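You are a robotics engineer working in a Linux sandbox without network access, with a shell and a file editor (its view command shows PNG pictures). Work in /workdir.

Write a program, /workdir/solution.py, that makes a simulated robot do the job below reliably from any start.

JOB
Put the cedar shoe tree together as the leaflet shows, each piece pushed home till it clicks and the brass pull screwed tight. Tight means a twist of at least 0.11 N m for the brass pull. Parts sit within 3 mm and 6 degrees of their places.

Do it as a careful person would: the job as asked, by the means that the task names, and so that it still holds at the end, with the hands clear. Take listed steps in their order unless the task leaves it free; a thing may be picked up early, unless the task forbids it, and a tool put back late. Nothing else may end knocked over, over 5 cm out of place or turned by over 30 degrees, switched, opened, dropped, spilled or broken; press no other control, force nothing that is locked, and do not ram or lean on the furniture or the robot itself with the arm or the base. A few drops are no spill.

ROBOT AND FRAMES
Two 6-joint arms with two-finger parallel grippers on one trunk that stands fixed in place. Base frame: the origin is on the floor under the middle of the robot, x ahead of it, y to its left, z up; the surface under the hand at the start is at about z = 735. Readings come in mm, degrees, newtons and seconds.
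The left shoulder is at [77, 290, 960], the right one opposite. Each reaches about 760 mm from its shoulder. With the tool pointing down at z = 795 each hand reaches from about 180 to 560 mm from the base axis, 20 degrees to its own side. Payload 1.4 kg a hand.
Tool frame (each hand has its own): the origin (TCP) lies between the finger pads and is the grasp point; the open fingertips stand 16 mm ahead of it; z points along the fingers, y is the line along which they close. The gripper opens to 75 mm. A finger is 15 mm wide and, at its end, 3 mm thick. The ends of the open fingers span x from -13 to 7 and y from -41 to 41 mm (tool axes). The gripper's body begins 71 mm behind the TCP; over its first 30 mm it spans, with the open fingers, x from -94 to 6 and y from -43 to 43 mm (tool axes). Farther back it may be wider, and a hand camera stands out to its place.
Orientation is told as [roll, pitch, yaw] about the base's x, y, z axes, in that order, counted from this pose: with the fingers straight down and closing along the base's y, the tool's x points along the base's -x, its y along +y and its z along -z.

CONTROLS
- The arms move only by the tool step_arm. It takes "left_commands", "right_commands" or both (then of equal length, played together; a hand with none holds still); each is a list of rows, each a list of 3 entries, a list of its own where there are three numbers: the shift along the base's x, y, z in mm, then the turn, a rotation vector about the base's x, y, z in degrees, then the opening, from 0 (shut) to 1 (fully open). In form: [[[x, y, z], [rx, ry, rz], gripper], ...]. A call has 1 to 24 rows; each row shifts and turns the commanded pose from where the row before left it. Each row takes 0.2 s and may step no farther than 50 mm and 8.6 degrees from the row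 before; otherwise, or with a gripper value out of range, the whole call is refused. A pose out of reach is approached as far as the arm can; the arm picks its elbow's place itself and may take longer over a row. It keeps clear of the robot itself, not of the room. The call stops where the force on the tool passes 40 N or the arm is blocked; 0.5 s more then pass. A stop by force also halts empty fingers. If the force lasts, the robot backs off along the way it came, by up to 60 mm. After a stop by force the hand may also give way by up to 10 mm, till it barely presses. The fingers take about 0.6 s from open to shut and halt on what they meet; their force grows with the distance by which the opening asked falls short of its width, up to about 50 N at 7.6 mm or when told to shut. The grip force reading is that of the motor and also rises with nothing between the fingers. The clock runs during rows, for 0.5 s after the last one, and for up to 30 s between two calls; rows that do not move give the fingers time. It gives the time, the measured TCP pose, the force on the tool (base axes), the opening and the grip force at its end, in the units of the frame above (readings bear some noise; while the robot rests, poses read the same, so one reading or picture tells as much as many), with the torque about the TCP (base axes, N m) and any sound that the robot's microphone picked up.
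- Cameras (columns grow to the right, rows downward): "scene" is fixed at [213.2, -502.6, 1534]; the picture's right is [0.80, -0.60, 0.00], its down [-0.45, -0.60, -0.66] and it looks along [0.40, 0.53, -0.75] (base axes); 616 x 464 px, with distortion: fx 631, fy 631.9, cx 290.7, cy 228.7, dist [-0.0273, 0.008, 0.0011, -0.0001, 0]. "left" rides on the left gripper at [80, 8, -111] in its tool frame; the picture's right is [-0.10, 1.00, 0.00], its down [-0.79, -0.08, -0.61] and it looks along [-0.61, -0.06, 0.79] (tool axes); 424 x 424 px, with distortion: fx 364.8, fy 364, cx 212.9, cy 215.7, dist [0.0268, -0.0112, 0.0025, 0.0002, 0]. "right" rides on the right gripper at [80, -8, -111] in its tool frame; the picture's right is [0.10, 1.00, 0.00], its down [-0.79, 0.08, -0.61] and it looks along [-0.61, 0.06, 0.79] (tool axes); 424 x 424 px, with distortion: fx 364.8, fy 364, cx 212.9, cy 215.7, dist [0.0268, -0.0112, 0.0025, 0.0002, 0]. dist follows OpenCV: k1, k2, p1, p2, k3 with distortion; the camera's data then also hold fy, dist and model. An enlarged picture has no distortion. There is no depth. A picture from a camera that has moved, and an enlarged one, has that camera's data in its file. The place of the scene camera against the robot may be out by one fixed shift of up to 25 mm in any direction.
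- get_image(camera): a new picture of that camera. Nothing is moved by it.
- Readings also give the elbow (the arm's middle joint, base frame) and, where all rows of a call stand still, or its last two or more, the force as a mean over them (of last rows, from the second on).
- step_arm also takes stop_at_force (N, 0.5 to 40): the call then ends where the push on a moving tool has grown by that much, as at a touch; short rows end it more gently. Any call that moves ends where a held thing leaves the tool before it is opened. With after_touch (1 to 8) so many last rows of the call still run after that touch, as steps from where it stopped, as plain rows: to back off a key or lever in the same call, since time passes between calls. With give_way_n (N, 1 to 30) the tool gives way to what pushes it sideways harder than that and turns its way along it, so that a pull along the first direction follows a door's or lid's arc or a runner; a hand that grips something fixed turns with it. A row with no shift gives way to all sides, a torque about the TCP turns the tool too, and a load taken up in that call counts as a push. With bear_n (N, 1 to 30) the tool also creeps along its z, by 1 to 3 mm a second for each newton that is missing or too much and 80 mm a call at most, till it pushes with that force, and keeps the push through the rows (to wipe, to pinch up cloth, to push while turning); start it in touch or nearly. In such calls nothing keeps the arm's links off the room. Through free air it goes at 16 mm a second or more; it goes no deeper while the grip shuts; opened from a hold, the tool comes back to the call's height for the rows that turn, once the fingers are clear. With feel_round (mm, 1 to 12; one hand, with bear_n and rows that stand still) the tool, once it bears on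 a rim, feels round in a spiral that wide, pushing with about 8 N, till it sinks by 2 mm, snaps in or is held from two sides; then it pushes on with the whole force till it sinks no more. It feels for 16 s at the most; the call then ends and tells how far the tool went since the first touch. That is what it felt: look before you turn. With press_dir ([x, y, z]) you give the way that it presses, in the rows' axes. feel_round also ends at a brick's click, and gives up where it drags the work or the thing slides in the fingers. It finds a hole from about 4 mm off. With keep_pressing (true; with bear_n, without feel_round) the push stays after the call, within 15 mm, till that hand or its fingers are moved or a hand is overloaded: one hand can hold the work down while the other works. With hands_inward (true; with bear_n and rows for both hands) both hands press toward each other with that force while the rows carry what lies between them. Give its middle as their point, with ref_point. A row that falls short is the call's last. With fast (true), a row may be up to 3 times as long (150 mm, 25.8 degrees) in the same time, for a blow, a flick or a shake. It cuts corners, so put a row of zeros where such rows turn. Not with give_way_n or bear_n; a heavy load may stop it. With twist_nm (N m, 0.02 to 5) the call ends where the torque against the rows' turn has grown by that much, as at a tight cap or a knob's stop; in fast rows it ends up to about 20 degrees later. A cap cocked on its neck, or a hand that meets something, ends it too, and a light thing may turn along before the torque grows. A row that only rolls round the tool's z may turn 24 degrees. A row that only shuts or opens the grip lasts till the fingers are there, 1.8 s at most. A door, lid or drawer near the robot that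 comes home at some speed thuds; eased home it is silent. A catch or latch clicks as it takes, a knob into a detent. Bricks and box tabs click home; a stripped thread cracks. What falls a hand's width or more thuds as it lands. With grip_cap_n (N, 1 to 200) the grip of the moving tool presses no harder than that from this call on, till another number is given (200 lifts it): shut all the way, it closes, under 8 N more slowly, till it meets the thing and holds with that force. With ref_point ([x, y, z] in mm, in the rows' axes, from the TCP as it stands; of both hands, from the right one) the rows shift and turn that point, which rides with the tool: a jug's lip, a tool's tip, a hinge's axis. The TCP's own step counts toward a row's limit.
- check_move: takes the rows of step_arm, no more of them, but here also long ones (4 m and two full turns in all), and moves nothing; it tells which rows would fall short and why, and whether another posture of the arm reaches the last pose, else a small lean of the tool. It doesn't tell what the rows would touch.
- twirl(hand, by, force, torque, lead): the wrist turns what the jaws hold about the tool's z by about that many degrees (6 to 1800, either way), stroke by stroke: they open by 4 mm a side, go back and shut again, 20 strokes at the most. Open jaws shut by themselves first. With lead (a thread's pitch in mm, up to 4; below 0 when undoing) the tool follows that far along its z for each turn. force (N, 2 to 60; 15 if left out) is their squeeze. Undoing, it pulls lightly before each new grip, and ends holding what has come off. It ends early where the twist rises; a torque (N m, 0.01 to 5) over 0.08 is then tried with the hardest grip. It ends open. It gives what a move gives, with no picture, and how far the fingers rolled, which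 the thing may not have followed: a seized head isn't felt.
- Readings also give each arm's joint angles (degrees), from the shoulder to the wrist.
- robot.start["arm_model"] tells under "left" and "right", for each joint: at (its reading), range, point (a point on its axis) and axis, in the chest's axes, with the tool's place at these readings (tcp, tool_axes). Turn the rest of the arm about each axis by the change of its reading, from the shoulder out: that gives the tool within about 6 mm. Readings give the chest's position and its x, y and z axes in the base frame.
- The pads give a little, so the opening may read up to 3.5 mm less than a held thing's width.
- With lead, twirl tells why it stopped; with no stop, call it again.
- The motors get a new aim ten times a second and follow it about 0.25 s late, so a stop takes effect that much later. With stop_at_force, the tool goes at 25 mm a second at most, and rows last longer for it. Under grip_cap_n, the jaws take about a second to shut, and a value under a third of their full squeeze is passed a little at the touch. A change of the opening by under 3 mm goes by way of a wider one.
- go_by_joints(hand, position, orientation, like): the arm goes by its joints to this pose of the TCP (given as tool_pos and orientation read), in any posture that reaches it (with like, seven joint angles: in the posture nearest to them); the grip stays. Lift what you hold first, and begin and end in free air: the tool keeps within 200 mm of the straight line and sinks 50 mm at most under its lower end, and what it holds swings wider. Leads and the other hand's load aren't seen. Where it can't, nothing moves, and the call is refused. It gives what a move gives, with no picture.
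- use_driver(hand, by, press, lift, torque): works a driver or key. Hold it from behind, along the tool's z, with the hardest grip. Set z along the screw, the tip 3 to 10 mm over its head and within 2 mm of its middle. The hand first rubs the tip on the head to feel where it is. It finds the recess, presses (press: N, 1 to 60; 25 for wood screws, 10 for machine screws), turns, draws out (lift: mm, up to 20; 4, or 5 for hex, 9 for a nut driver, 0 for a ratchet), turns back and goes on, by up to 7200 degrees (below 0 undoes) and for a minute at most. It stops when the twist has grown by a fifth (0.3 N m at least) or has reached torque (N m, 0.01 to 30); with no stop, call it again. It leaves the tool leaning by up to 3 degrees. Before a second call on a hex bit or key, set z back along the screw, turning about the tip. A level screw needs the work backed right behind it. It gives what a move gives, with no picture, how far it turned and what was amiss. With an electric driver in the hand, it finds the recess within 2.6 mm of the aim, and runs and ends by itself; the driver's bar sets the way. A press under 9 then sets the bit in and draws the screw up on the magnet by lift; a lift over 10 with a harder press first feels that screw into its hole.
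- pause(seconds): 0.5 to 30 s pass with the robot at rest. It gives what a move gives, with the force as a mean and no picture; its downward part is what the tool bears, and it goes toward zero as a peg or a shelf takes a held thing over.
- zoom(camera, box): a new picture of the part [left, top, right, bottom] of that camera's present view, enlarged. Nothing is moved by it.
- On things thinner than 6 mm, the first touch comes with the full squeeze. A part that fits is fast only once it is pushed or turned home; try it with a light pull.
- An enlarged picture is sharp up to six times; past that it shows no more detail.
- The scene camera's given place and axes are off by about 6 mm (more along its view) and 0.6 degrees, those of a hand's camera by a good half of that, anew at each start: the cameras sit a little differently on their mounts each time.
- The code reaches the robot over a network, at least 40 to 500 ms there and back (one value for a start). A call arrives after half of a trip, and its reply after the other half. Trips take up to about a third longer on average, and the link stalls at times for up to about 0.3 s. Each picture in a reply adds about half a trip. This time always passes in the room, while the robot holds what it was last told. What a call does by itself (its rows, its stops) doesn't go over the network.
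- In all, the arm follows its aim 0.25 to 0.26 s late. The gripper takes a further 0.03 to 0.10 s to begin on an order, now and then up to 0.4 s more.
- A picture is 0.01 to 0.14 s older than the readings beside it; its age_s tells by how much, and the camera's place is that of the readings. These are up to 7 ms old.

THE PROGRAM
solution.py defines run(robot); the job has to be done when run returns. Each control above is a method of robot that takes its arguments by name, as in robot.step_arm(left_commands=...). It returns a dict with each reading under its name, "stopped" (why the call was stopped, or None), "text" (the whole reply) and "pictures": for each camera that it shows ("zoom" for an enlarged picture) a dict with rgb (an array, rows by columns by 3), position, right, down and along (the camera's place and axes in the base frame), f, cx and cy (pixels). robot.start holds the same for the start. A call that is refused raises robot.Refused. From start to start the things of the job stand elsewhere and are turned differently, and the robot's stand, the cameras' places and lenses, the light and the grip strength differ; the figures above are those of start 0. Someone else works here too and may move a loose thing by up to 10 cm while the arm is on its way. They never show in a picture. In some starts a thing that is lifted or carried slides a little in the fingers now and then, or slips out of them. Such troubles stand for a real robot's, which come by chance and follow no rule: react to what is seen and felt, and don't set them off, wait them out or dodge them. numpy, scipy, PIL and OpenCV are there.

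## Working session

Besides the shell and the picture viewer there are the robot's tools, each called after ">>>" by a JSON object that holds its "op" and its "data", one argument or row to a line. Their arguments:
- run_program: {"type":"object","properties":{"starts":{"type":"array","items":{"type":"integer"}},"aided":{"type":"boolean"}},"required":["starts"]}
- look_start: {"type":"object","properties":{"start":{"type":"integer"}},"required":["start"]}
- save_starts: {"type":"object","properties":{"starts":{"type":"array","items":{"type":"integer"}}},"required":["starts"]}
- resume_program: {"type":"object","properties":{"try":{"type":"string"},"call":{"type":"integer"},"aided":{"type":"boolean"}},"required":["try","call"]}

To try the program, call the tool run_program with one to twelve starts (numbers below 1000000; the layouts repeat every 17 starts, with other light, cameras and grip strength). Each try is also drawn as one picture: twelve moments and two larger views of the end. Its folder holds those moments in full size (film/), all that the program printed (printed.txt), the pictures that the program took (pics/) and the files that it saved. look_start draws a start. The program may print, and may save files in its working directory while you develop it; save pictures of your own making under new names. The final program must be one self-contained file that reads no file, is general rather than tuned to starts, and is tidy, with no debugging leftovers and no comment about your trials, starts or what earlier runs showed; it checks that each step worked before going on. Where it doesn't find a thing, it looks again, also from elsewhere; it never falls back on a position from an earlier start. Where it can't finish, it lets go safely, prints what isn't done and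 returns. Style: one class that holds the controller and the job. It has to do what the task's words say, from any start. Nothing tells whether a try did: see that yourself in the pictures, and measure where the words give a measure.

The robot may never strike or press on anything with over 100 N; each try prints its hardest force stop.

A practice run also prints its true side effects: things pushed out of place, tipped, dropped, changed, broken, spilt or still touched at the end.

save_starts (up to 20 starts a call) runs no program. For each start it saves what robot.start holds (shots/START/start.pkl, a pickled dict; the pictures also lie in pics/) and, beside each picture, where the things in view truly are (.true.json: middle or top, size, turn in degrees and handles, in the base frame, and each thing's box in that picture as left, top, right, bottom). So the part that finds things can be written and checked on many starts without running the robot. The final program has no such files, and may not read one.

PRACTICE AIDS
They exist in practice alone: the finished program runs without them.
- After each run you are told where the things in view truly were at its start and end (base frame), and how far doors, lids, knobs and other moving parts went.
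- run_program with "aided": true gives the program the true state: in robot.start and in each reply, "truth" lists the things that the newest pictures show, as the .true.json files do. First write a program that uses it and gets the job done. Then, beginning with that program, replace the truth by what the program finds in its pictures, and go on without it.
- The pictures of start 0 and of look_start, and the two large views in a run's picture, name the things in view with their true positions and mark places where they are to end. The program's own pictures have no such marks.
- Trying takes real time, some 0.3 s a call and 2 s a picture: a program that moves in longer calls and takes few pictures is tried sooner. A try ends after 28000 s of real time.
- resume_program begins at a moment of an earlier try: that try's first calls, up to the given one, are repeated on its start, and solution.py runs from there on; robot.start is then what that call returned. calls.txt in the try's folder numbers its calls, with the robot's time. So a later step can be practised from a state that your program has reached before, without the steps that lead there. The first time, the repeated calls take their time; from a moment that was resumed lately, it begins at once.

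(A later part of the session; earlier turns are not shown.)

```bash
cd /workdir && cat src/03_core.py
```

```text
class ShoeTreeJob:
    """The controller (sensing, seeing, moving) and the steps of the job."""

    def __init__(self, robot):
        self.robot = robot
        self.left, self.right = self.arms = [self.make_arm("left", 0), self.make_arm("right", 12)]
        along_x = frame(turn=(0, 90, 0))
        tube = [turned([(-53.5, 2.8), (-51.3, 4.5), (51.3, 4.5), (53.5, 2.8)], along_x)]
        pull = [turned([(12, 7.7), (16, 12.3), (24.3, 12.3), (27.3, 8.5), (28.7, 3)]),
                turned([(0, 7.7), (12, 7.7)])]
        stud = turned([(50, 3), (60.5, 3), (62, 1.8)], frame((-22, 0, 0)))
        self.hand = [piece([[x, y, z] for x, z in corners for y in (-half, half)], "dark")
                     for half, corners in HAND]
        standing = [Record(pose=np.eye(4), yaws=range(0, 360, 12))]
        lying = [Record(pose=frame((0, 0, z)), yaws=range(-180, 0, 6)) for z in (18, 4.5)]
        upright = Record(pose=np.eye(4), yaws=[0])
        fallen = Record(pose=frame((0, 0, 7.4), (0, 74, 0)), yaws=range(0, 360, 20))
        self.things = []
        self.toe = self.make_thing("toe block", [carved(TOE_CORNERS)], TOE_GRIP, standing)
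        self.toe.holes = [turned([(-0.2, 4.8), (0, 4.8)], frame((0, y, z + 0.6)) @ along_x, "hole")
                          for _, y, z in TUBE_SEATS]
        self.wing = self.make_thing("side wing", [carved(WING_CORNERS)], WING_GRIP, standing)
        self.heel = self.make_thing("heel block", [carved(HEEL_CORNERS), stud], HEEL_GRIP, standing)
        self.tubes = [self.make_thing(name, tube, TUBE_GRIP, lying, spin=3)
                      for name in ("first tube", "second tube")]
        self.pull = self.make_thing("brass pull", pull, SCREW_GRIP, [upright, fallen], spin=5)
        self.beds = {}
        arm_spread = [1.5, 2, 2, 2.5, 2.5, 2.5, 4, 3, 5, 0.3, 0.3, 0.3]
        self.cov = np.diag(np.r_[arm_spread, arm_spread, np.zeros(6 * len(self.things))] ** 2)
        self.clicks = self.fitted = 0
        self.sense(robot.start)
        for arm in self.arms:
            arm.command, arm.opening = arm.read, min(1.0, arm.gap / FULL_GAP)
            arm.camera = inverse(arm.read) @ camera_pose(robot.start["pictures"][arm.name])

    def make_arm(self, name, slot):
        start = self.robot.start
        model = start["arm_model"][name]
        chest = np.eye(4)
        chest[:3, :3], chest[:3, 3] = np.transpose(start["chest axes"]), start["chest position"]
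        axes = np.array(model["axis"])[JOINTS] @ chest[:3, :3].T
        tool = Rotation.from_matrix(chest[:3, :3] @ np.transpose(model["tool_axes"]))
        return Record(name=name, slot=slot, zero=np.array(model["at"])[JOINTS],
                      limits=np.array(model["range"])[JOINTS],
                      axes=axes / np.linalg.norm(axes, axis=1)[:, None],
                      points=apply(chest, np.array(model["point"])[JOINTS]),
                      zero_pose=frame(apply(chest, model["tcp"]), tool.as_rotvec(degrees=True)),
                      offsets=np.zeros(6), mount=np.zeros(6), sag=np.zeros(6), way=np.zeros(6),
                      q=None, table_colour=None, calibrated=False, astray=False)

    def make_thing(self, name, pieces, grip, rests, spin=None):
        """rests: the ways it can lie on the table; spin: the turn that its outline doesn't show."""
        thing = Record(name=name, pieces=pieces, grip=grip, rests=rests, spin=spin, holes=[],
                       pose=None, origin=None, last=None, holder=None, seen=None,
                       slot=24 + 6 * len(self.things), middle=pieces[0].points.mean(0))
        self.things.append(thing)
        return thing

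    # ---- What is known: readings and the filter

    def sense(self, reply):
        """Takes in a reply's readings."""
        for arm in self.arms:
            turn = Rotation.from_euler("xyz", reply[arm.name + "_orientation"], degrees=True)
            pose = frame(reply[arm.name + "_tool_pos"], turn.as_rotvec(degrees=True)) @ DOWN
            self.note_pose(arm, pose, np.array(reply[arm.name + "_joint angles"])[JOINTS])
            arm.gap, arm.twist = reply[arm.name + "_finger_gap"], reply[arm.name + "_ft_torque"][2]
        self.clicks += "snap" in reply["text"] or "click" in reply["text"]
        return reply

    def note_pose(self, arm, pose, angles):
        """Notes a tool's pose as read. The joint offsets grow less sure as the arm moves."""
        q = joints_for(arm, pose, angles, -5.0)[0]
        if arm.q is not None:
            moved, index = np.abs(q - arm.q), arm.slot + np.arange(6)
            self.cov[index, index] += (0.002 * moved + 0.0008 * moved.mean()
                                       + 0.01 * np.minimum(moved, 1.0))
        arm.read, arm.q = pose, q

    def tool(self, arm, change=None):
        """The true pose of an arm's tool."""
        extra = 0 if change is None else change[arm.slot:arm.slot + 6]
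        return forward(arm, arm.q + arm.offsets + extra)[0]

    def where(self, thing, change=None):
        """The true pose of a thing in the base frame."""
        pose = thing.pose if change is None else nudged(thing.pose, change[thing.slot:][:6])
        return self.tool(thing.holder, change) @ pose if thing.holder else pose

    def camera(self, view, change=None):
        arm = view.arm
        mount = arm.mount + (0 if change is None else change[arm.slot + 6:arm.slot + 12])
        return self.tool(arm, change) @ shifted(arm.camera, mount[:3]) @ frame(turn=mount[3:])

    def seen_from(self, view, thing, change=None):
        """A thing's pose in the camera's frame; None stands for the camera's own gripper."""
        pose = self.where(thing, change) if thing else self.tool(view.arm, change)
        return inverse(self.camera(view, change)) @ pose

    def sensitivity(self, view, thing, change):
        """How that pose changes with the filter's state."""
        slots = set(range(view.arm.slot, view.arm.slot + 12))
        if thing:
            slots |= set(range(thing.slot, thing.slot + 6))
            if thing.holder:
                slots |= set(range(thing.holder.slot, thing.holder.slot + 6))
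        pose, jacobian = self.seen_from(view, thing, change), np.zeros((6, len(change)))
        for slot in slots:
            probe = change.copy()
            probe[slot] += 0.01
            jacobian[:, slot] = twist(pose, self.seen_from(view, thing, probe)) / 0.01
        return pose, jacobian

    def absorb(self, view, thing, fit):
        """Updates the filter with a fitted outline."""
        change = np.zeros(len(self.cov))
        for _ in range(3):
            pose, jacobian = self.sensitivity(view, thing, change)
            spread = jacobian @ self.cov @ jacobian.T + 0.12 ** 2 * np.eye(6)
            gain = self.cov @ jacobian.T @ np.linalg.inv(np.eye(6) + fit.weight @ spread)
            change = gain @ (fit.pull - fit.weight @ (twist(fit.pose, pose) - jacobian @ change))
        self.cov -= gain @ fit.weight @ jacobian @ self.cov
        self.cov = (self.cov + self.cov.T) / 2
        for arm in self.arms:
            arm.offsets = arm.offsets + change[arm.slot:arm.slot + 6]
            arm.mount = arm.mount + change[arm.slot + 6:arm.slot + 12]
        for other in self.things:
            if other.pose is not None:
                other.pose = nudged(other.pose, change[other.slot:other.slot + 6])

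    def doubt(self, thing, shift, turn, afresh=False):
        """Allows that a thing has moved: along the table, or between the fingers."""
        block = slice(thing.slot, thing.slot + 6)
        if afresh:
            self.cov[block, :] = self.cov[:, block] = 0
        if thing.holder:
            to_thing = np.kron(np.eye(2), thing.pose[:3, :3].T)
            to_thing[:3, 3:] = np.radians(np.cross(thing.pose[:3, :3].T, thing.pose[:3, 3])) * -1
            spread = to_thing * [shift, shift / 3, shift, turn / 2, turn, turn / 2]
        else:
            rise = min(shift, 3.0) * (thing.pose[2, 3] > TABLE + 40)
            spread = np.kron(np.eye(2), thing.pose[:3, :3].T) * [shift, shift, rise, 0, 0, turn]
        if thing.spin:
            spread[thing.spin] = 0
        self.cov[block, block] += spread @ spread.T

    def lay(self, thing, pose, shift=3.0, turn=3.0):
        """Notes that a thing lies on the table at about this pose."""
        rest = min(thing.rests, key=lambda rest: np.linalg.norm(
            (pose[2] - rest.pose[2] - (0, 0, 0, TABLE)) * (30, 30, 30, 1)))
        yaw = heading(pose @ inverse(rest.pose)) if len(rest.yaws) > 1 else 0.0
        thing.holder, thing.pose = None, on_table(*pose[:2, 3], yaw) @ rest.pose
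        self.doubt(thing, shift, turn, afresh=True)

    def forget(self, thing):
        """Notes that a thing has to be found anew, and where it was last."""
        if thing.pose is not None:
            thing.last = apply(self.where(thing), thing.middle)[:2]
        thing.holder = thing.pose = None

    # ---- Seeing

    def picture(self, arm):
        """A hand camera's view, taken once the arm has stopped swinging."""
        for _ in range(6):
            before, picture = arm.read, self.robot.get_image(camera=arm.name)["pictures"][arm.name]
            self.note_pose(arm, camera_pose(picture) @ inverse(arm.camera), arm.q)
            if np.linalg.norm(stride(before, arm.read)) < 2.2:
                break
        rgb = picture["rgb"].astype(np.float32)
        view = Record(arm=arm, size=np.array(rgb.shape[1::-1]),
                      focal=np.array([picture["f"], picture.get("fy", picture["f"])]),
                      centre=np.array([picture["cx"], picture["cy"]]))
        lens = np.c_[np.r_[np.diag(view.focal), [[0, 0]]], np.r_[view.centre, 1]]
        grid = cv2.initUndistortRectifyMap(lens, np.array(picture.get("dist", np.zeros(5))), None,
                                           lens, rgb.shape[1::-1], cv2.CV_32FC1)
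        rgb = cv2.remap(rgb, *grid, cv2.INTER_CUBIC, borderMode=cv2.BORDER_REPLICATE).clip(0)
        if arm.table_colour is None:
            arm.table_colour = np.median(rgb[20:170, 60:-60].reshape(-1, 3), axis=0) + 6
        colour_maps(view, rgb, arm.table_colour)
        view.grippers = {hand.name: gripper_pieces(hand.gap) for hand in self.arms}
        return view

    def solids(self, view, apart_from):
        """All that may hide a thing, as (piece, pose in the camera's frame)."""
        back, found = inverse(self.camera(view)), []
        for thing in self.things:
            if thing is not apart_from and thing.pose is not None:
                found += [(part, back @ self.where(thing)) for part in thing.pieces + thing.holes]
        for hand in self.arms:
            if apart_from or hand is not view.arm:
                pose = back @ self.tool(hand)
                found += [(part, pose) for part in view.grippers[hand.name]]
        return found

    def measure(self, view, pieces, pose, reach, others):
        """Edge offsets (mm) along the visible outline, and how a change of pose moves them."""
        rows, whole = [], 0
        for part in pieces:
            scale = max(apply(pose, part.points)[:, 2].mean(), 60) / view.focal[0]
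            points, normals = outline(view, part, pose, max(2.0, 1.2 / scale))
            pixels = project(view, points)
            seam = 2.0 * (part.material == "wood")
            siblings = [solid(other, pose, 0.3 + seam * (other.material == "wood"))
                        for other in pieces if other is not part]
            keep = ~covered(points, part.material, siblings)
            whole += keep.sum()
            keep &= ((pixels > 5) & (pixels < view.size - 6)).all(1)
            keep[keep] = ~covered(points[keep], part.material, others)
            if not keep.any():
                continue
            points, normals, pixels = points[keep], normals[keep], pixels[keep]
            offsets, found = find_edges(view, pixels, normals, part.material,
                                        np.ceil(max(1.5, reach / scale)))
            column, row = (pixels + 2.5 * normals).round().astype(int).T
            scales = points[:, 2] / view.focal[0]
            outward = np.c_[normals, -(normals * points[:, :2]).sum(1) / points[:, 2]]
            outward = outward @ pose[:3, :3]
            lever = np.radians(np.cross(apply(inverse(pose), points), outward))
            sector = np.floor(np.arctan2(normals[:, 1], normals[:, 0]) * 4 / np.pi)
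            offsets = offsets * scales + glancing_rim(part, points @ pose[:3, :3], outward)
            table = np.c_[outward, lever, scales, offsets, found, sector]
            rows.append(table[found | ~view.murky[row, column]])
        rows = np.vstack(rows) if rows else np.zeros((0, 10))
        return rows[:, :7], rows[:, 7], rows[:, 8] > 0, rows[:, 9], whole

    def fit(self, view, thing, pieces, start, spread, reach):
        """Fits an outline from a guessed pose; quality is the share of it that lies on edges."""
        others = [solid(part, pose, MARGINS[part.material])
                  for part, pose in self.solids(view, thing)]
        prior = np.zeros((7, 7))
        prior[:6, :6], prior[6, 6] = np.linalg.inv(spread + 0.12 ** 2 * np.eye(6)), 1 / 0.3 ** 2
        state, reaches = np.zeros(7), [reach]
        while reaches[-1] > 0.8:
            reaches.append(reaches[-1] * 0.75)
        for reach in reaches + reaches[-1:] * 2:
            pose = nudged(start, state[:6])
            slopes, offsets, found, sectors, whole = self.measure(view, pieces, pose, reach, others)
            if found.sum() < 8:
                return Record(quality=0.0, shown=len(found) / max(whole, 1), count=len(found))
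            pixel = slopes[:, 6]
            error = offsets - pixel * state[6]
            noise = np.hypot(np.hypot(0.25, 0.5 * pixel), 0.4 * reach)
            weights = found / noise ** 2 / (1 + (2 * error / noise) ** 2)
            normal = slopes.T @ (slopes * weights[:, None])
            state += np.linalg.solve(normal + prior, slopes.T @ (weights * error) - prior @ state)
        pull = slopes.T @ (weights * offsets)
        lump = normal[:6, 6] / (normal[6, 6] + prior[6, 6])
        close = found & (np.abs(error) < np.maximum(0.45, 0.8 * pixel))
        _, sector, crowd = np.unique(sectors, return_inverse=True, return_counts=True)
        quality = np.average(close, weights=1 / np.maximum(crowd[sector], 4))
        strain = state @ prior @ state
        return Record(pose=pose, weight=normal[:6, :6] - np.outer(lump, normal[6, :6]),
                      pull=pull[:6] - lump * pull[6], shown=len(found) / whole, count=len(found),
                      quality=quality - 0.01 * max(0.0, strain - 20), strain=strain)

    def expect(self, view, thing):
        """Where a thing should show in the camera's frame, and the covariance of that."""
        pose, jacobian = self.sensitivity(view, thing, np.zeros(len(self.cov)))
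        return pose, jacobian @ self.cov @ jacobian.T

    def track(self, view, thing, pieces, needed=True):
        """Looks for pieces where they are expected. True: seen; False: gone; None: unclear."""
        settled, best = self.cov, None
        for shift, turn, penalty in [(0.15, 0.15, 0.0), (4.0, 6.0, 0.06)][:1 + needed]:
            self.cov = settled.copy()
            if thing:
                self.doubt(thing, shift, turn)
            pose, spread = self.expect(view, thing)
            sigma = np.sqrt(np.abs(np.diag(spread)))
            reach = np.clip(2 * (sigma[:3].max() + 0.8 * sigma[3:].max()), 2.0, 10.0)
            fit = self.fit(view, thing, pieces, pose, spread, reach)
            fit.cov, fit.quality = self.cov, fit.quality - penalty
            fit.hidden = fit.count < (40 if not needed else 10 if fit.shown > 0.2 else 20)
            if not best or (fit.quality > best.quality and not fit.hidden):
                best = fit
            if best.hidden or best.quality > 0.85:
                break
        if best.hidden or best.quality < (0.6 if needed else 0.8):
            self.cov = settled
            return None if best.hidden or best.quality > 0.5 else False
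        self.cov = best.cov
        self.absorb(view, thing, best)
        return True

    def guesses(self, view, thing):
        """Poses on the table at which a thing's shape covers patches of its colour, best first."""
        material, camera = thing.pieces[0].material, self.camera(view)
        mask = cv2.morphologyEx(view.patch[material].astype(np.uint8), cv2.MORPH_CLOSE,
                                np.ones((3, 3)))
        evidence = 2 * mask.astype(np.float32) - 1
        for part, pose in self.solids(view, thing):
            corners = apply(pose, part.points)
            if (corners[:, 2] > 12).all():
                hull = cv2.convexHull(project(view, corners).astype(np.int32))
                cv2.fillConvexPoly(evidence, hull, 0)
            elif part.material == "dark":
                evidence[view.murky] = 0

        def under(pixel, lying):
            ray = camera[:3, :3] @ np.r_[(pixel - view.centre) / view.focal, 1]
            centre = apply(lying, thing.middle)
            spot = camera[:3, 3] + ray * (camera[2, 3] - centre[2]) / max(-ray[2], 0.1)
            return shifted(lying, spot - centre)

        ways = [on_table(0, 0, yaw) @ rest.pose for rest in thing.rests for yaw in rest.yaws]
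        pad, found = 150, []
        padded = cv2.copyMakeBorder(evidence, pad, pad, pad, pad, cv2.BORDER_CONSTANT, value=0)
        _, _, boxes, middles = cv2.connectedComponentsWithStats((evidence > 0).astype(np.uint8))
        for (x, y, width, height, area), middle in zip(boxes[1:], middles[1:]):
            for lying in ways if area > 60 else []:
                pose = inverse(camera) @ under(middle, lying)
                shapes = [project(view, apply(pose, part.points)) - middle
                          for part in thing.pieces[:2] if part.material == material]
                half = int(np.abs(np.vstack(shapes)).max()) + 5
                if half > pad or pose[2, 3] > 750:
                    continue
                stamp = np.zeros((2 * half + 1, 2 * half + 1), np.float32)
                for shape in shapes:
                    hull = cv2.convexHull((8 * (shape + half)).astype(np.int32))
                    cv2.fillConvexPoly(stamp, hull, 1, shift=3)
                if area < 0.25 * stamp.sum():
                    continue
                rim = cv2.dilate(stamp, np.ones((7, 7))) - stamp
                window = padded[y + pad - half:y + height + pad + half,
                                x + pad - half:x + width + pad + half]
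                scores = cv2.matchTemplate(window, stamp / stamp.sum() - rim / rim.sum(),
                                           cv2.TM_CCORR)
                _, score, _, peak = cv2.minMaxLoc(scores)
                found.append((score, under(np.add(peak, (x, y)), lying)))
        found.sort(key=lambda guess: -guess[0])
        chosen = []
        for score, pose in found:
            gaps = [twist(pose @ frame(thing.middle), other @ frame(thing.middle))
                    for other in chosen]
            new = all(np.linalg.norm(gap[:3]) > 12 or np.linalg.norm(gap[3:]) > 21 for gap in gaps)
            if score > 0.8 and new and pose[0, 3] < FARTHEST and len(chosen) < 10:
                chosen.append(pose)
        if thing is self.pull and self.toe.pose is not None and not among(self.heel, self.things):
            chosen.append(self.over_stud(3, 0))
        return chosen

    def slips(self, thing):
        """Poses to which a held thing may have slid down or swung round in the fingers."""
        down = -self.tool(thing.holder)[2, :3] * [1, 0, 1]
        return [frame(down * drop, (0, swing, 0)) @ thing.pose
                for drop in (0, 10, 20) for swing in (0, -15, 15, -30, 30)]

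    def detect(self, view, thing):
        """Looks for a thing anywhere in this picture: on the table, or between the fingers."""
        known, settled, fits = thing.pose, self.cov.copy(), []
        for pose in self.slips(thing) if thing.holder else self.guesses(view, thing):
            thing.pose = pose
            self.doubt(thing, 6.0, 8.0, afresh=True)
            fit = self.fit(view, thing, thing.pieces, *self.expect(view, thing), 5.0)
            if fit.quality > 0.75 and (fit.count > 25 if thing.holder else fit.shown > 0.6):
                unusual = abs(pose[2, 3] - TABLE - thing.rests[0].pose[2, 3]) > 1
                fit.guess, fit.score = pose, 100 * fit.quality - fit.strain - 8 * unusual
                fits.append(fit)
        thing.pose, self.cov = known, settled
        if known is not None:
            pose, spread = self.expect(view, thing)
            for fit in sorted(fits, key=lambda fit: -fit.score):
                gap = twist(pose, fit.pose)
                blend = np.eye(6) + (spread + np.eye(6)) @ fit.weight
                alike = thing.holder or abs(fit.guess[2, 3] - known[2, 3]) < 5
                if alike and gap @ fit.weight @ np.linalg.solve(blend, gap) < 25:
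                    self.absorb(view, thing, fit)
                    return True
        if fits:
            best = max(fits, key=lambda fit: fit.score)
            thing.pose = best.guess
            self.doubt(thing, 8.0 if thing.holder else 50.0, 15.0, afresh=True)
            self.absorb(view, thing, best)
        return bool(fits)
```

```bash
cd /workdir && cat src/04_move.py && cat src/05_job.py
```

```text
    def look(self, arm, *wanted):
        """Takes a picture and follows all parts in it. True if the wanted ones are seen."""
        view = self.picture(arm)
        if not arm.calibrated and arm.gap > FULL_GAP - 2:
            arm.calibrated = bool(self.track(view, None, view.grippers[arm.name][:4]))
        for thing in sorted(self.things, key=lambda thing: thing.holder is not arm):
            needed, known = among(thing, wanted), thing.pose is not None
            seen = known and self.track(view, thing, thing.pieces, needed)
            if seen is None and thing.holes and inverse(self.seen_from(view, thing))[0, 3] < -60:
                seen = self.track(view, thing, thing.holes, needed) or None
            if not seen and (needed or (seen is False and known and not thing.holder)):
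                seen = self.detect(view, thing) or seen
            if seen and among(thing, self.tubes) and thing.pose[2, 3] > TABLE + 10:
                self.beds[thing.name] = apply(thing.pose, BED)
            thing.seen = seen
        return all(thing.seen for thing in wanted)

    def see(self, arm, *wanted, dimly=()):
        """Makes sure, with a second picture if need be, that these things are in sight; of those
        that may show only dimly, that they have not gone."""
        for _ in range(2):
            self.look(arm, *wanted, *dimly)
            missing = [thing for thing in wanted if not thing.seen]
            missing += [thing for thing in dimly if thing.seen is False]
            if not missing:
                return
        raise Trouble(f"the {missing[0].name} is not where it should be")

    # ---- Moving

    def drive(self, arm, path, **options):
        """Sends an arm through commanded poses. Gives the reason if it was stopped."""
        rows = []
        for pose in path:
            start, step = arm.command, stride(arm.command, pose)
            count = 1 + int(max(np.linalg.norm(step[:3]) / 49, np.linalg.norm(step[3:]) / 8.4))
            for share in np.arange(1, count + 1) / count:
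                step = stride(arm.command, between(start, pose, share))
                shift, turn = step[:3].round(1), step[3:].round(2)
                rows.append([shift.tolist(), turn.tolist(), arm.opening])
                spot = arm.command[:3, 3] + shift
                arm.command = frame(turn=turn) @ arm.command
                arm.command[:3, 3] = spot
        for first in range(0, len(rows), 24):
            commands = {arm.name + "_commands": rows[first:first + 24]}
            try:
                reply = self.sense(self.robot.step_arm(**commands, **options))
            except self.robot.Refused as refusal:
                arm.command, arm.astray = arm.read, True
                raise Trouble(f"a move was refused ({refusal})") from refusal
            arm.astray |= "out of reach" in reply["text"]
            if reply["stopped"]:
                for hand in self.arms:
                    hand.command, hand.astray = hand.read, True
                return reply["stopped"]
        return None

    def commands(self, arm, poses, loads=None):
        """Commands that take the tool through true poses, allowing for friction and for loads."""
        q, path = arm.q + arm.offsets, []
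        for index, pose in enumerate(poses):
            before, q = q, joints_for(arm, pose, q)[0]
            arm.way = np.clip((q - before) / 0.04, -1, 1)
            arm.aim = q - arm.offsets + arm.sag + FRICTION * arm.way
            if loads is not None:
                force, point = loads[index]
                wrench = np.r_[np.degrees(force), np.cross(point - pose[:3, 3], force)] / 1000
                arm.aim = arm.aim + np.degrees(forward(arm, q)[1].T @ wrench / STIFFNESS)
            count = 1 + int(np.abs(q - before)[:3].max() / 9)
            path += [forward(arm, arm.aim - (q - before) * left / count)[0]
                     for left in reversed(range(count))]
        return path

    def glide(self, arm, *goals, speed):
        """Moves through true poses, wherever that ends; speed is in mm a row."""
        path = self.commands(arm, paced(self.tool(arm), goals, speed))
        stopped = self.drive(arm, path + path[-1:] * 2)
        if stopped:
            raise Trouble(f"the {arm.name} arm was stopped ({stopped})")

    def move(self, arm, *goals, speed=40.0, corrections=0, within=16.0):
        """Moves through free air, learning by how much the arm sags. After a stop the pose that
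        the robot aims at is not known well (astray), and is taken from where the arm ends up."""
        for _ in range(1 + corrections + arm.astray):
            astray, arm.astray = arm.astray, False
            self.glide(arm, *goals, speed=speed)
            goals, miss = goals[-1:], stride(self.tool(arm), goals[-1])
            distance = np.linalg.norm(miss[:3])
            if astray or arm.astray:
                arm.command = forward(arm, arm.q + arm.sag + FRICTION * arm.way)[0]
            elif distance > 16:
                break
            else:
                lag = np.clip(arm.aim - arm.q - FRICTION * arm.way, -2.5, 2.5)
                arm.sag = arm.sag + 0.5 * np.abs(arm.way) * (lag - arm.sag)
            if distance < 1.0 and np.linalg.norm(miss[3:]) < 0.5:
                break
        if distance > within:
            arm.astray = True
            raise Trouble(f"the {arm.name} hand fell {distance:.0f} mm short of its goal")

    def travel(self, arm, goal, height=100.0):
        """Moves to a pose with the tool this high over the table, turning as the wrist allows."""
        start, level = self.tool(arm), TABLE + height
        step = stride(start, goal)
        if np.linalg.norm(step[:2]) < 25 and np.abs(step[3:]).max() < 30:
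            return self.move(arm, goal)
        first, last = [shifted(end, (0, 0, max(0.0, level - end[2, 3]))) for end in (start, goal)]
        return self.move(arm, first, *self.arc(arm, first, last), goal)

    def arc(self, arm, first, last):
        """Poses on the straight line from one to another, turned as the joints would turn them."""
        q_first, q_last = joints_for(arm, first, arm.q)[0], self.posture(arm, last)[0]
        route = []
        for share in np.linspace(0, 1, 2 + int(np.abs(q_last - q_first).max() / 30))[1:-1]:
            pose = forward(arm, q_first + share * (q_last - q_first))[0]
            pose[:3, 3] = between(first, last, share)[:3, 3]
            route.append(pose)
        return route + [last]

    def set_gap(self, arm, gap, rows=1, **options):
        arm.opening = float(np.clip(gap / FULL_GAP, 0, 1))
        self.drive(arm, [arm.command] * rows, **options)

    def posture(self, arm, pose, margin=0.0):
        """The joint angles for a pose, with the elbow up, and by how much they miss it."""
        toward = pose[:2, 3] - arm.points[0, :2]
        bearing = np.degrees(np.arctan2(toward[1], toward[0]))
        roll = (heading(pose @ DOWN) - bearing + 180) % 360 - 180
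        signs = np.sign([arm.axes[0, 2], -arm.axes[5] @ arm.zero_pose[:3, 2]])
        seed = np.array([signs[0] * bearing, 40, 110, 30, 90, signs[1] * np.clip(roll, -100, 100)])
        return joints_for(arm, pose, seed, margin)

    def reachable(self, arm, pose, points=(), spare=0.0):
        """Whether the arm reaches a pose with the hand clear of shelf, table and these points."""
        for part in self.hand:
            x, _, z = apply(pose, part.points).T
            planes = solid(part, pose, 3.0)[1]
            if (z < np.where(x < SHELF[0], SHELF[1], TABLE + 3)).any():
                return False
            if len(points) and (points @ planes[:, :3].T + planes[:, 3]).max(1).min() < 0:
                return False
        return self.posture(arm, pose, LEEWAY + spare)[1] < 0.5

    # ---- Finding and handling parts

    def lookout(self, arm, spot, height=340.0):
        """A pose from which the arm's camera sees a spot on the table above the fingertips."""
        toward = np.subtract(spot, arm.points[0, :2])
        bearing = np.degrees(np.arctan2(toward[1], toward[0]))
        back = max(np.linalg.norm(toward) - 190, 130)
        lean = np.degrees(np.arctan2(back, height)) - 24
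        over = frame((*spot, TABLE + height), (0, 0, bearing))
        return over @ frame((-back, 0, 0), (0, -lean, 0)) @ DOWN @ frame((-80, 0, 111))

    def park(self, arm):
        goal = hand_pose((300, np.sign(arm.points[0, 1]) * 300, TABLE + 190), 0, 5)
        if np.linalg.norm(stride(self.tool(arm), goal)) > 30:
            self.travel(arm, goal, height=170)

    def survey(self, wanted, strict=True):
        """Looks over the table, from one place after another, till these things are found."""
        lost = [thing.last for thing in wanted if thing.pose is None and thing.last is not None]
        for name, spot in [("left" if y > 0 else "right", (x, y)) for x, y in lost] + LOOKOUTS:
            arm, other = self.arms if name == "left" else self.arms[::-1]
            found = all(thing.pose is not None for thing in wanted)
            if (found and arm.calibrated) or any(thing.holder is arm for thing in self.things):
                continue
            if abs(other.read[1, 3]) < 200:
                self.park(other)
            arm.opening = 1.0
            self.travel(arm, self.lookout(arm, spot), height=170)
            self.look(arm, *wanted)
        for thing in wanted:
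            if strict and thing.pose is None:
                raise Trouble(f"the {thing.name} is not to be found")

    def plan_grasp(self, arm, thing, grip, lying=None):
        """The reachable grasp nearest to the wanted one, or None: a turn of the thing's frame,
        the tool's pose in the thing's frame, and that pose squared up in the turned frame."""
        lying, points = self.where(thing) if lying is None else lying, self.obstacles(thing)
        options = [(lean, roll, yaw, turn) for lean in grip.leans for yaw in grip.yaws
                   for roll in range(-grip.roll, grip.roll + 1, 4) for turn in grip.turns]
        options.sort(key=lambda o: abs(o[0] - grip.leans[0]) + 1.5 * abs(o[1])
                     + abs(o[2] - grip.yaws[0]) + abs(o[3] - grip.turns[0]) / 12)
        tip = (*grip.tip[:2], max(grip.tip[2], TABLE + 1 - lying[2, 3]))
        for lean, roll, yaw, turn in options:
            turn, grasp = frame(turn=(0, 0, turn)), hand_pose(tip, yaw, lean, roll)
            if self.approachable(arm, lying @ turn @ grasp, points):
                return Record(turn=turn, pose=turn @ grasp,
                              square=hand_pose(tip, grip.yaws[0], lean))
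        return None

    def approachable(self, arm, pose, points, spare=0.0):
        return all(self.reachable(arm, end, points, spare) for end in (pose, pose @ frame(HOVER)))

    def close_in(self, arm, thing, grip):
        """Finds a thing and brings the open fingers round it, following it if it is moved."""
        for _ in range(5):
            if thing.pose is None:
                self.survey([thing])
            other = self.left if arm is self.right else self.right
            if not any(part.holder is other for part in self.things):
                self.park(other)
            grasp, planned = self.plan_grasp(arm, thing, grip), self.where(thing)
            if grasp is None:
                self.forget(thing)
                raise Trouble(f"the {thing.name} is out of reach")
            arm.opening = 1.0
            for back in HOVER, (0, 0, -grip.clearance):
                self.travel(arm, self.where(thing) @ grasp.pose @ frame(back))
                if not self.look(arm, thing):
                    self.forget(thing)
                    break
                moved = twist(planned, self.where(thing))
                if np.linalg.norm(moved[:3]) > 30 or abs(moved[5]) > 10:
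                    break
            else:
                arm.opening = grip.gap / FULL_GAP
                goal = self.where(thing) @ grasp.pose
                self.move(arm, goal @ frame((0, 0, 5 - grip.clearance)))
                self.move(arm, goal, speed=15, corrections=2, within=7.0)
                return grasp
        raise Trouble(f"the {thing.name} could not be kept in sight")

    def pick(self, arm, thing, grip=None):
        """Grips a thing and sees how it sits in the fingers."""
        grip = grip or thing.grip
        grasp = self.close_in(arm, thing, grip)
        lying = self.where(thing)
        thing.origin = lying @ grasp.turn
        self.set_gap(arm, 0, grip_cap_n=grip.force)
        if abs(arm.gap - grip.width) < 5:
            miss = twist(lying @ grasp.turn @ grasp.square, self.tool(arm)) * [1, 0, 1, 0, 1, 0]
            thing.holder, thing.pose = arm, inverse(nudged(grasp.square, miss))
            self.doubt(thing, 1.0, 1.5, afresh=True)
            if self.look(arm, thing) or self.look(arm, thing):
                return
        self.lay(thing, lying, 10.0, 10.0)
        self.withdraw(arm, grip.gap)
        raise Trouble(f"the {thing.name} could not be gripped")

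    def bring(self, thing, pose, **options):
        """Moves a held thing through free air, straight to a pose."""
        self.move(thing.holder, pose @ inverse(thing.pose), **options)

    def ease(self, thing, pose, speed):
        """Moves a held thing toward a pose, where it may touch something."""
        self.glide(thing.holder, pose @ inverse(thing.pose), speed=speed)

    def safe_level(self, thing, route):
        """The height at which a held thing and the hand pass over all along these poses."""
        bodies = [np.vstack([part.points for part in thing.pieces])]
        bodies += [apply(inverse(thing.pose), part.points) for part in self.hand]
        points, level = self.obstacles(thing), TABLE
        for pose in paced(route[0], route[1:], 15):
            flat = inverse(frame(pose[:3, 3], (0, 0, heading(pose))))
            spots = apply(flat, points)[:, :2]
            for body in bodies:
                corners = apply(flat @ pose, body)
                low, high = corners.min(0), corners.max(0)
                under = ((spots > low[:2] - (10, 20)) & (spots < high[:2] + (10, 20))).all(1)
                level = max(level, points[under, 2].max(initial=TABLE - 13) + 25 - low[2])
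        return level

    def carry(self, thing, pose):
        """Carries a held thing to above a pose, as low as the way allows and keeping to the
        robot's side of the table; then sees whether it has slid in the fingers."""
        start = self.where(thing)
        corner = between(start, pose, 0.5)
        if pose[0, 3] < start[0, 3]:
            corner[:2, 3] = pose[0, 3], start[1, 3]
        route = start, corner, pose
        level = max(self.safe_level(thing, route), start[2, 3], pose[2, 3] + 10)
        route = [shifted(stop, (0, 0, level - stop[2, 3])) @ inverse(thing.pose) for stop in route]
        self.move(thing.holder, *route, speed=30)
        self.see(thing.holder, thing)

    def put_down(self, thing, pose):
        arm = thing.holder
        self.carry(thing, pose)
        self.bring(thing, shifted(pose, (0, 0, 10)), speed=20)
        self.see(arm, thing)
        self.ease(thing, shifted(pose, (0, 0, -2)), speed=5)
        self.lay(thing, self.where(thing))
        self.withdraw(arm, arm.gap + 16)
        self.see(arm, thing)

    def withdraw(self, arm, gap):
        """Opens the fingers, draws them back along their length and opens them wide."""
        self.set_gap(arm, gap, rows=2)
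        self.move(arm, self.tool(arm) @ frame((0, 0, -60)), speed=15)
        arm.opening = 1.0
        self.move(arm, self.tool(arm) @ frame((25, 0, -35)))

    # ---- Room to work

    def obstacles(self, *apart_from):
        """Points on all that is known to stand on the table."""
        points = list(self.beds.values()) + [np.full((1, 3), 1e4)]
        for thing in self.things:
            if thing.pose is not None and not thing.holder and not among(thing, apart_from):
                for part in thing.pieces:
                    middle = part.points.mean(0)
                    points += [apply(thing.pose, middle + (part.points[::2] - middle) * share)
                               for share in (1.0, 0.6, 0.2)]
        return np.vstack(points)

    def find_site(self, thing, areas, best, swings, suits):
        """The place nearest to the best x, y and heading that has these areas free and suits."""
        points, sites = np.vstack([self.obstacles(thing), FENCE]), []
        for x, y, swing in product(range(256, NEAR, 8), range(-280, 181, 20), swings):
            site = on_table(x, y, best[2] + swing)
            free = room(site, areas, points)
            cost = 0.2 * abs(x - best[0]) + 0.06 * abs(y - best[1]) + 12 * abs(swing) / max(swings)
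            if free > 10:
                sites.append((cost - min(free, 25), site))
        sites.sort(key=lambda entry: entry[0])
        return next((site for _, site in sites[:600] if suits(site)), None)

    def within_reach(self, works, points, spare, site):
        return all(self.reachable(getattr(self, name), site @ hand_pose(*pose), points, spare)
                   for work in works for name, *pose in work.poses)

    def stage(self, part, work):
        """Moves the toe, if need be, to a place for this work; best to one for all that follows."""
        toe, points = self.where(self.toe), self.obstacles(self.toe, part)
        if (toe[0, 3] < NEAR and room(toe, work.areas, points) > 0
                and self.within_reach([work], points, 0.0, toe)):
            return
        self.pick(self.right, self.toe)
        for works in [work, REAR_WORK], [work]:
            site = self.find_site(self.toe, [area for each in works for area in each.areas],
                                  (325, -80, -90), (0, -8, 8, -16, 16),
                                  partial(self.within_reach, works, points, 3.0))
            if site is not None:
                return self.put_down(self.toe, site)
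        raise Trouble("there is no room to work")

    def relay_pull(self, arm, grip, rest):
        """Lays the pull down in this way where it can be taken further; False if out of reach."""
        pull, points = self.pull, self.obstacles(self.pull)
        grasp = self.plan_grasp(arm, pull, grip)

        def suits(site):
            if not self.approachable(arm, site @ rest.pose @ grasp.square, points, 2.0):
                return False
            if rest is pull.rests[0]:
                return self.plan_grasp(self.left, pull, SCREW_GRIP, on_table(*site[:2, 3], 0))
            return any(self.approachable(arm, site @ pose, points, 5.0) for pose in righting)

        righting = [rest.pose @ hand_pose(way.tip, way.yaws[0], way.leans[0])
                    for way in RIGHTING_GRIPS]
        if not grasp:
            return False
        best = 400, 20, heading(self.where(pull) @ grasp.turn)
        site = self.find_site(pull, [(-40, 40, -40, 40)], best, range(-90, 91, 30), suits)
        if site is None:
            return False
        self.pick(arm, pull, grip)
        self.put_down(pull, site @ rest.pose)
        return True

    def ready_pull(self):
        """Sees to it that the pull stands where the left hand can take it from above."""
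        upright, fallen = self.pull.rests
        for _ in range(4):
            if self.pull.pose[2, 2] < 0.9:
                ways = [(grip, upright) for grip in RIGHTING_GRIPS]
                ways += [(grip, fallen) for grip in SHIFTING_GRIPS]
            elif self.plan_grasp(self.left, self.pull, SCREW_GRIP):
                return
            else:
                ways = [(FETCH_GRIP, upright)]
            if not any(self.relay_pull(arm, *way) for way in ways for arm in self.arms[::-1]):
                break
        self.forget(self.pull)
        raise Trouble("the brass pull cannot be stood up within reach")
```

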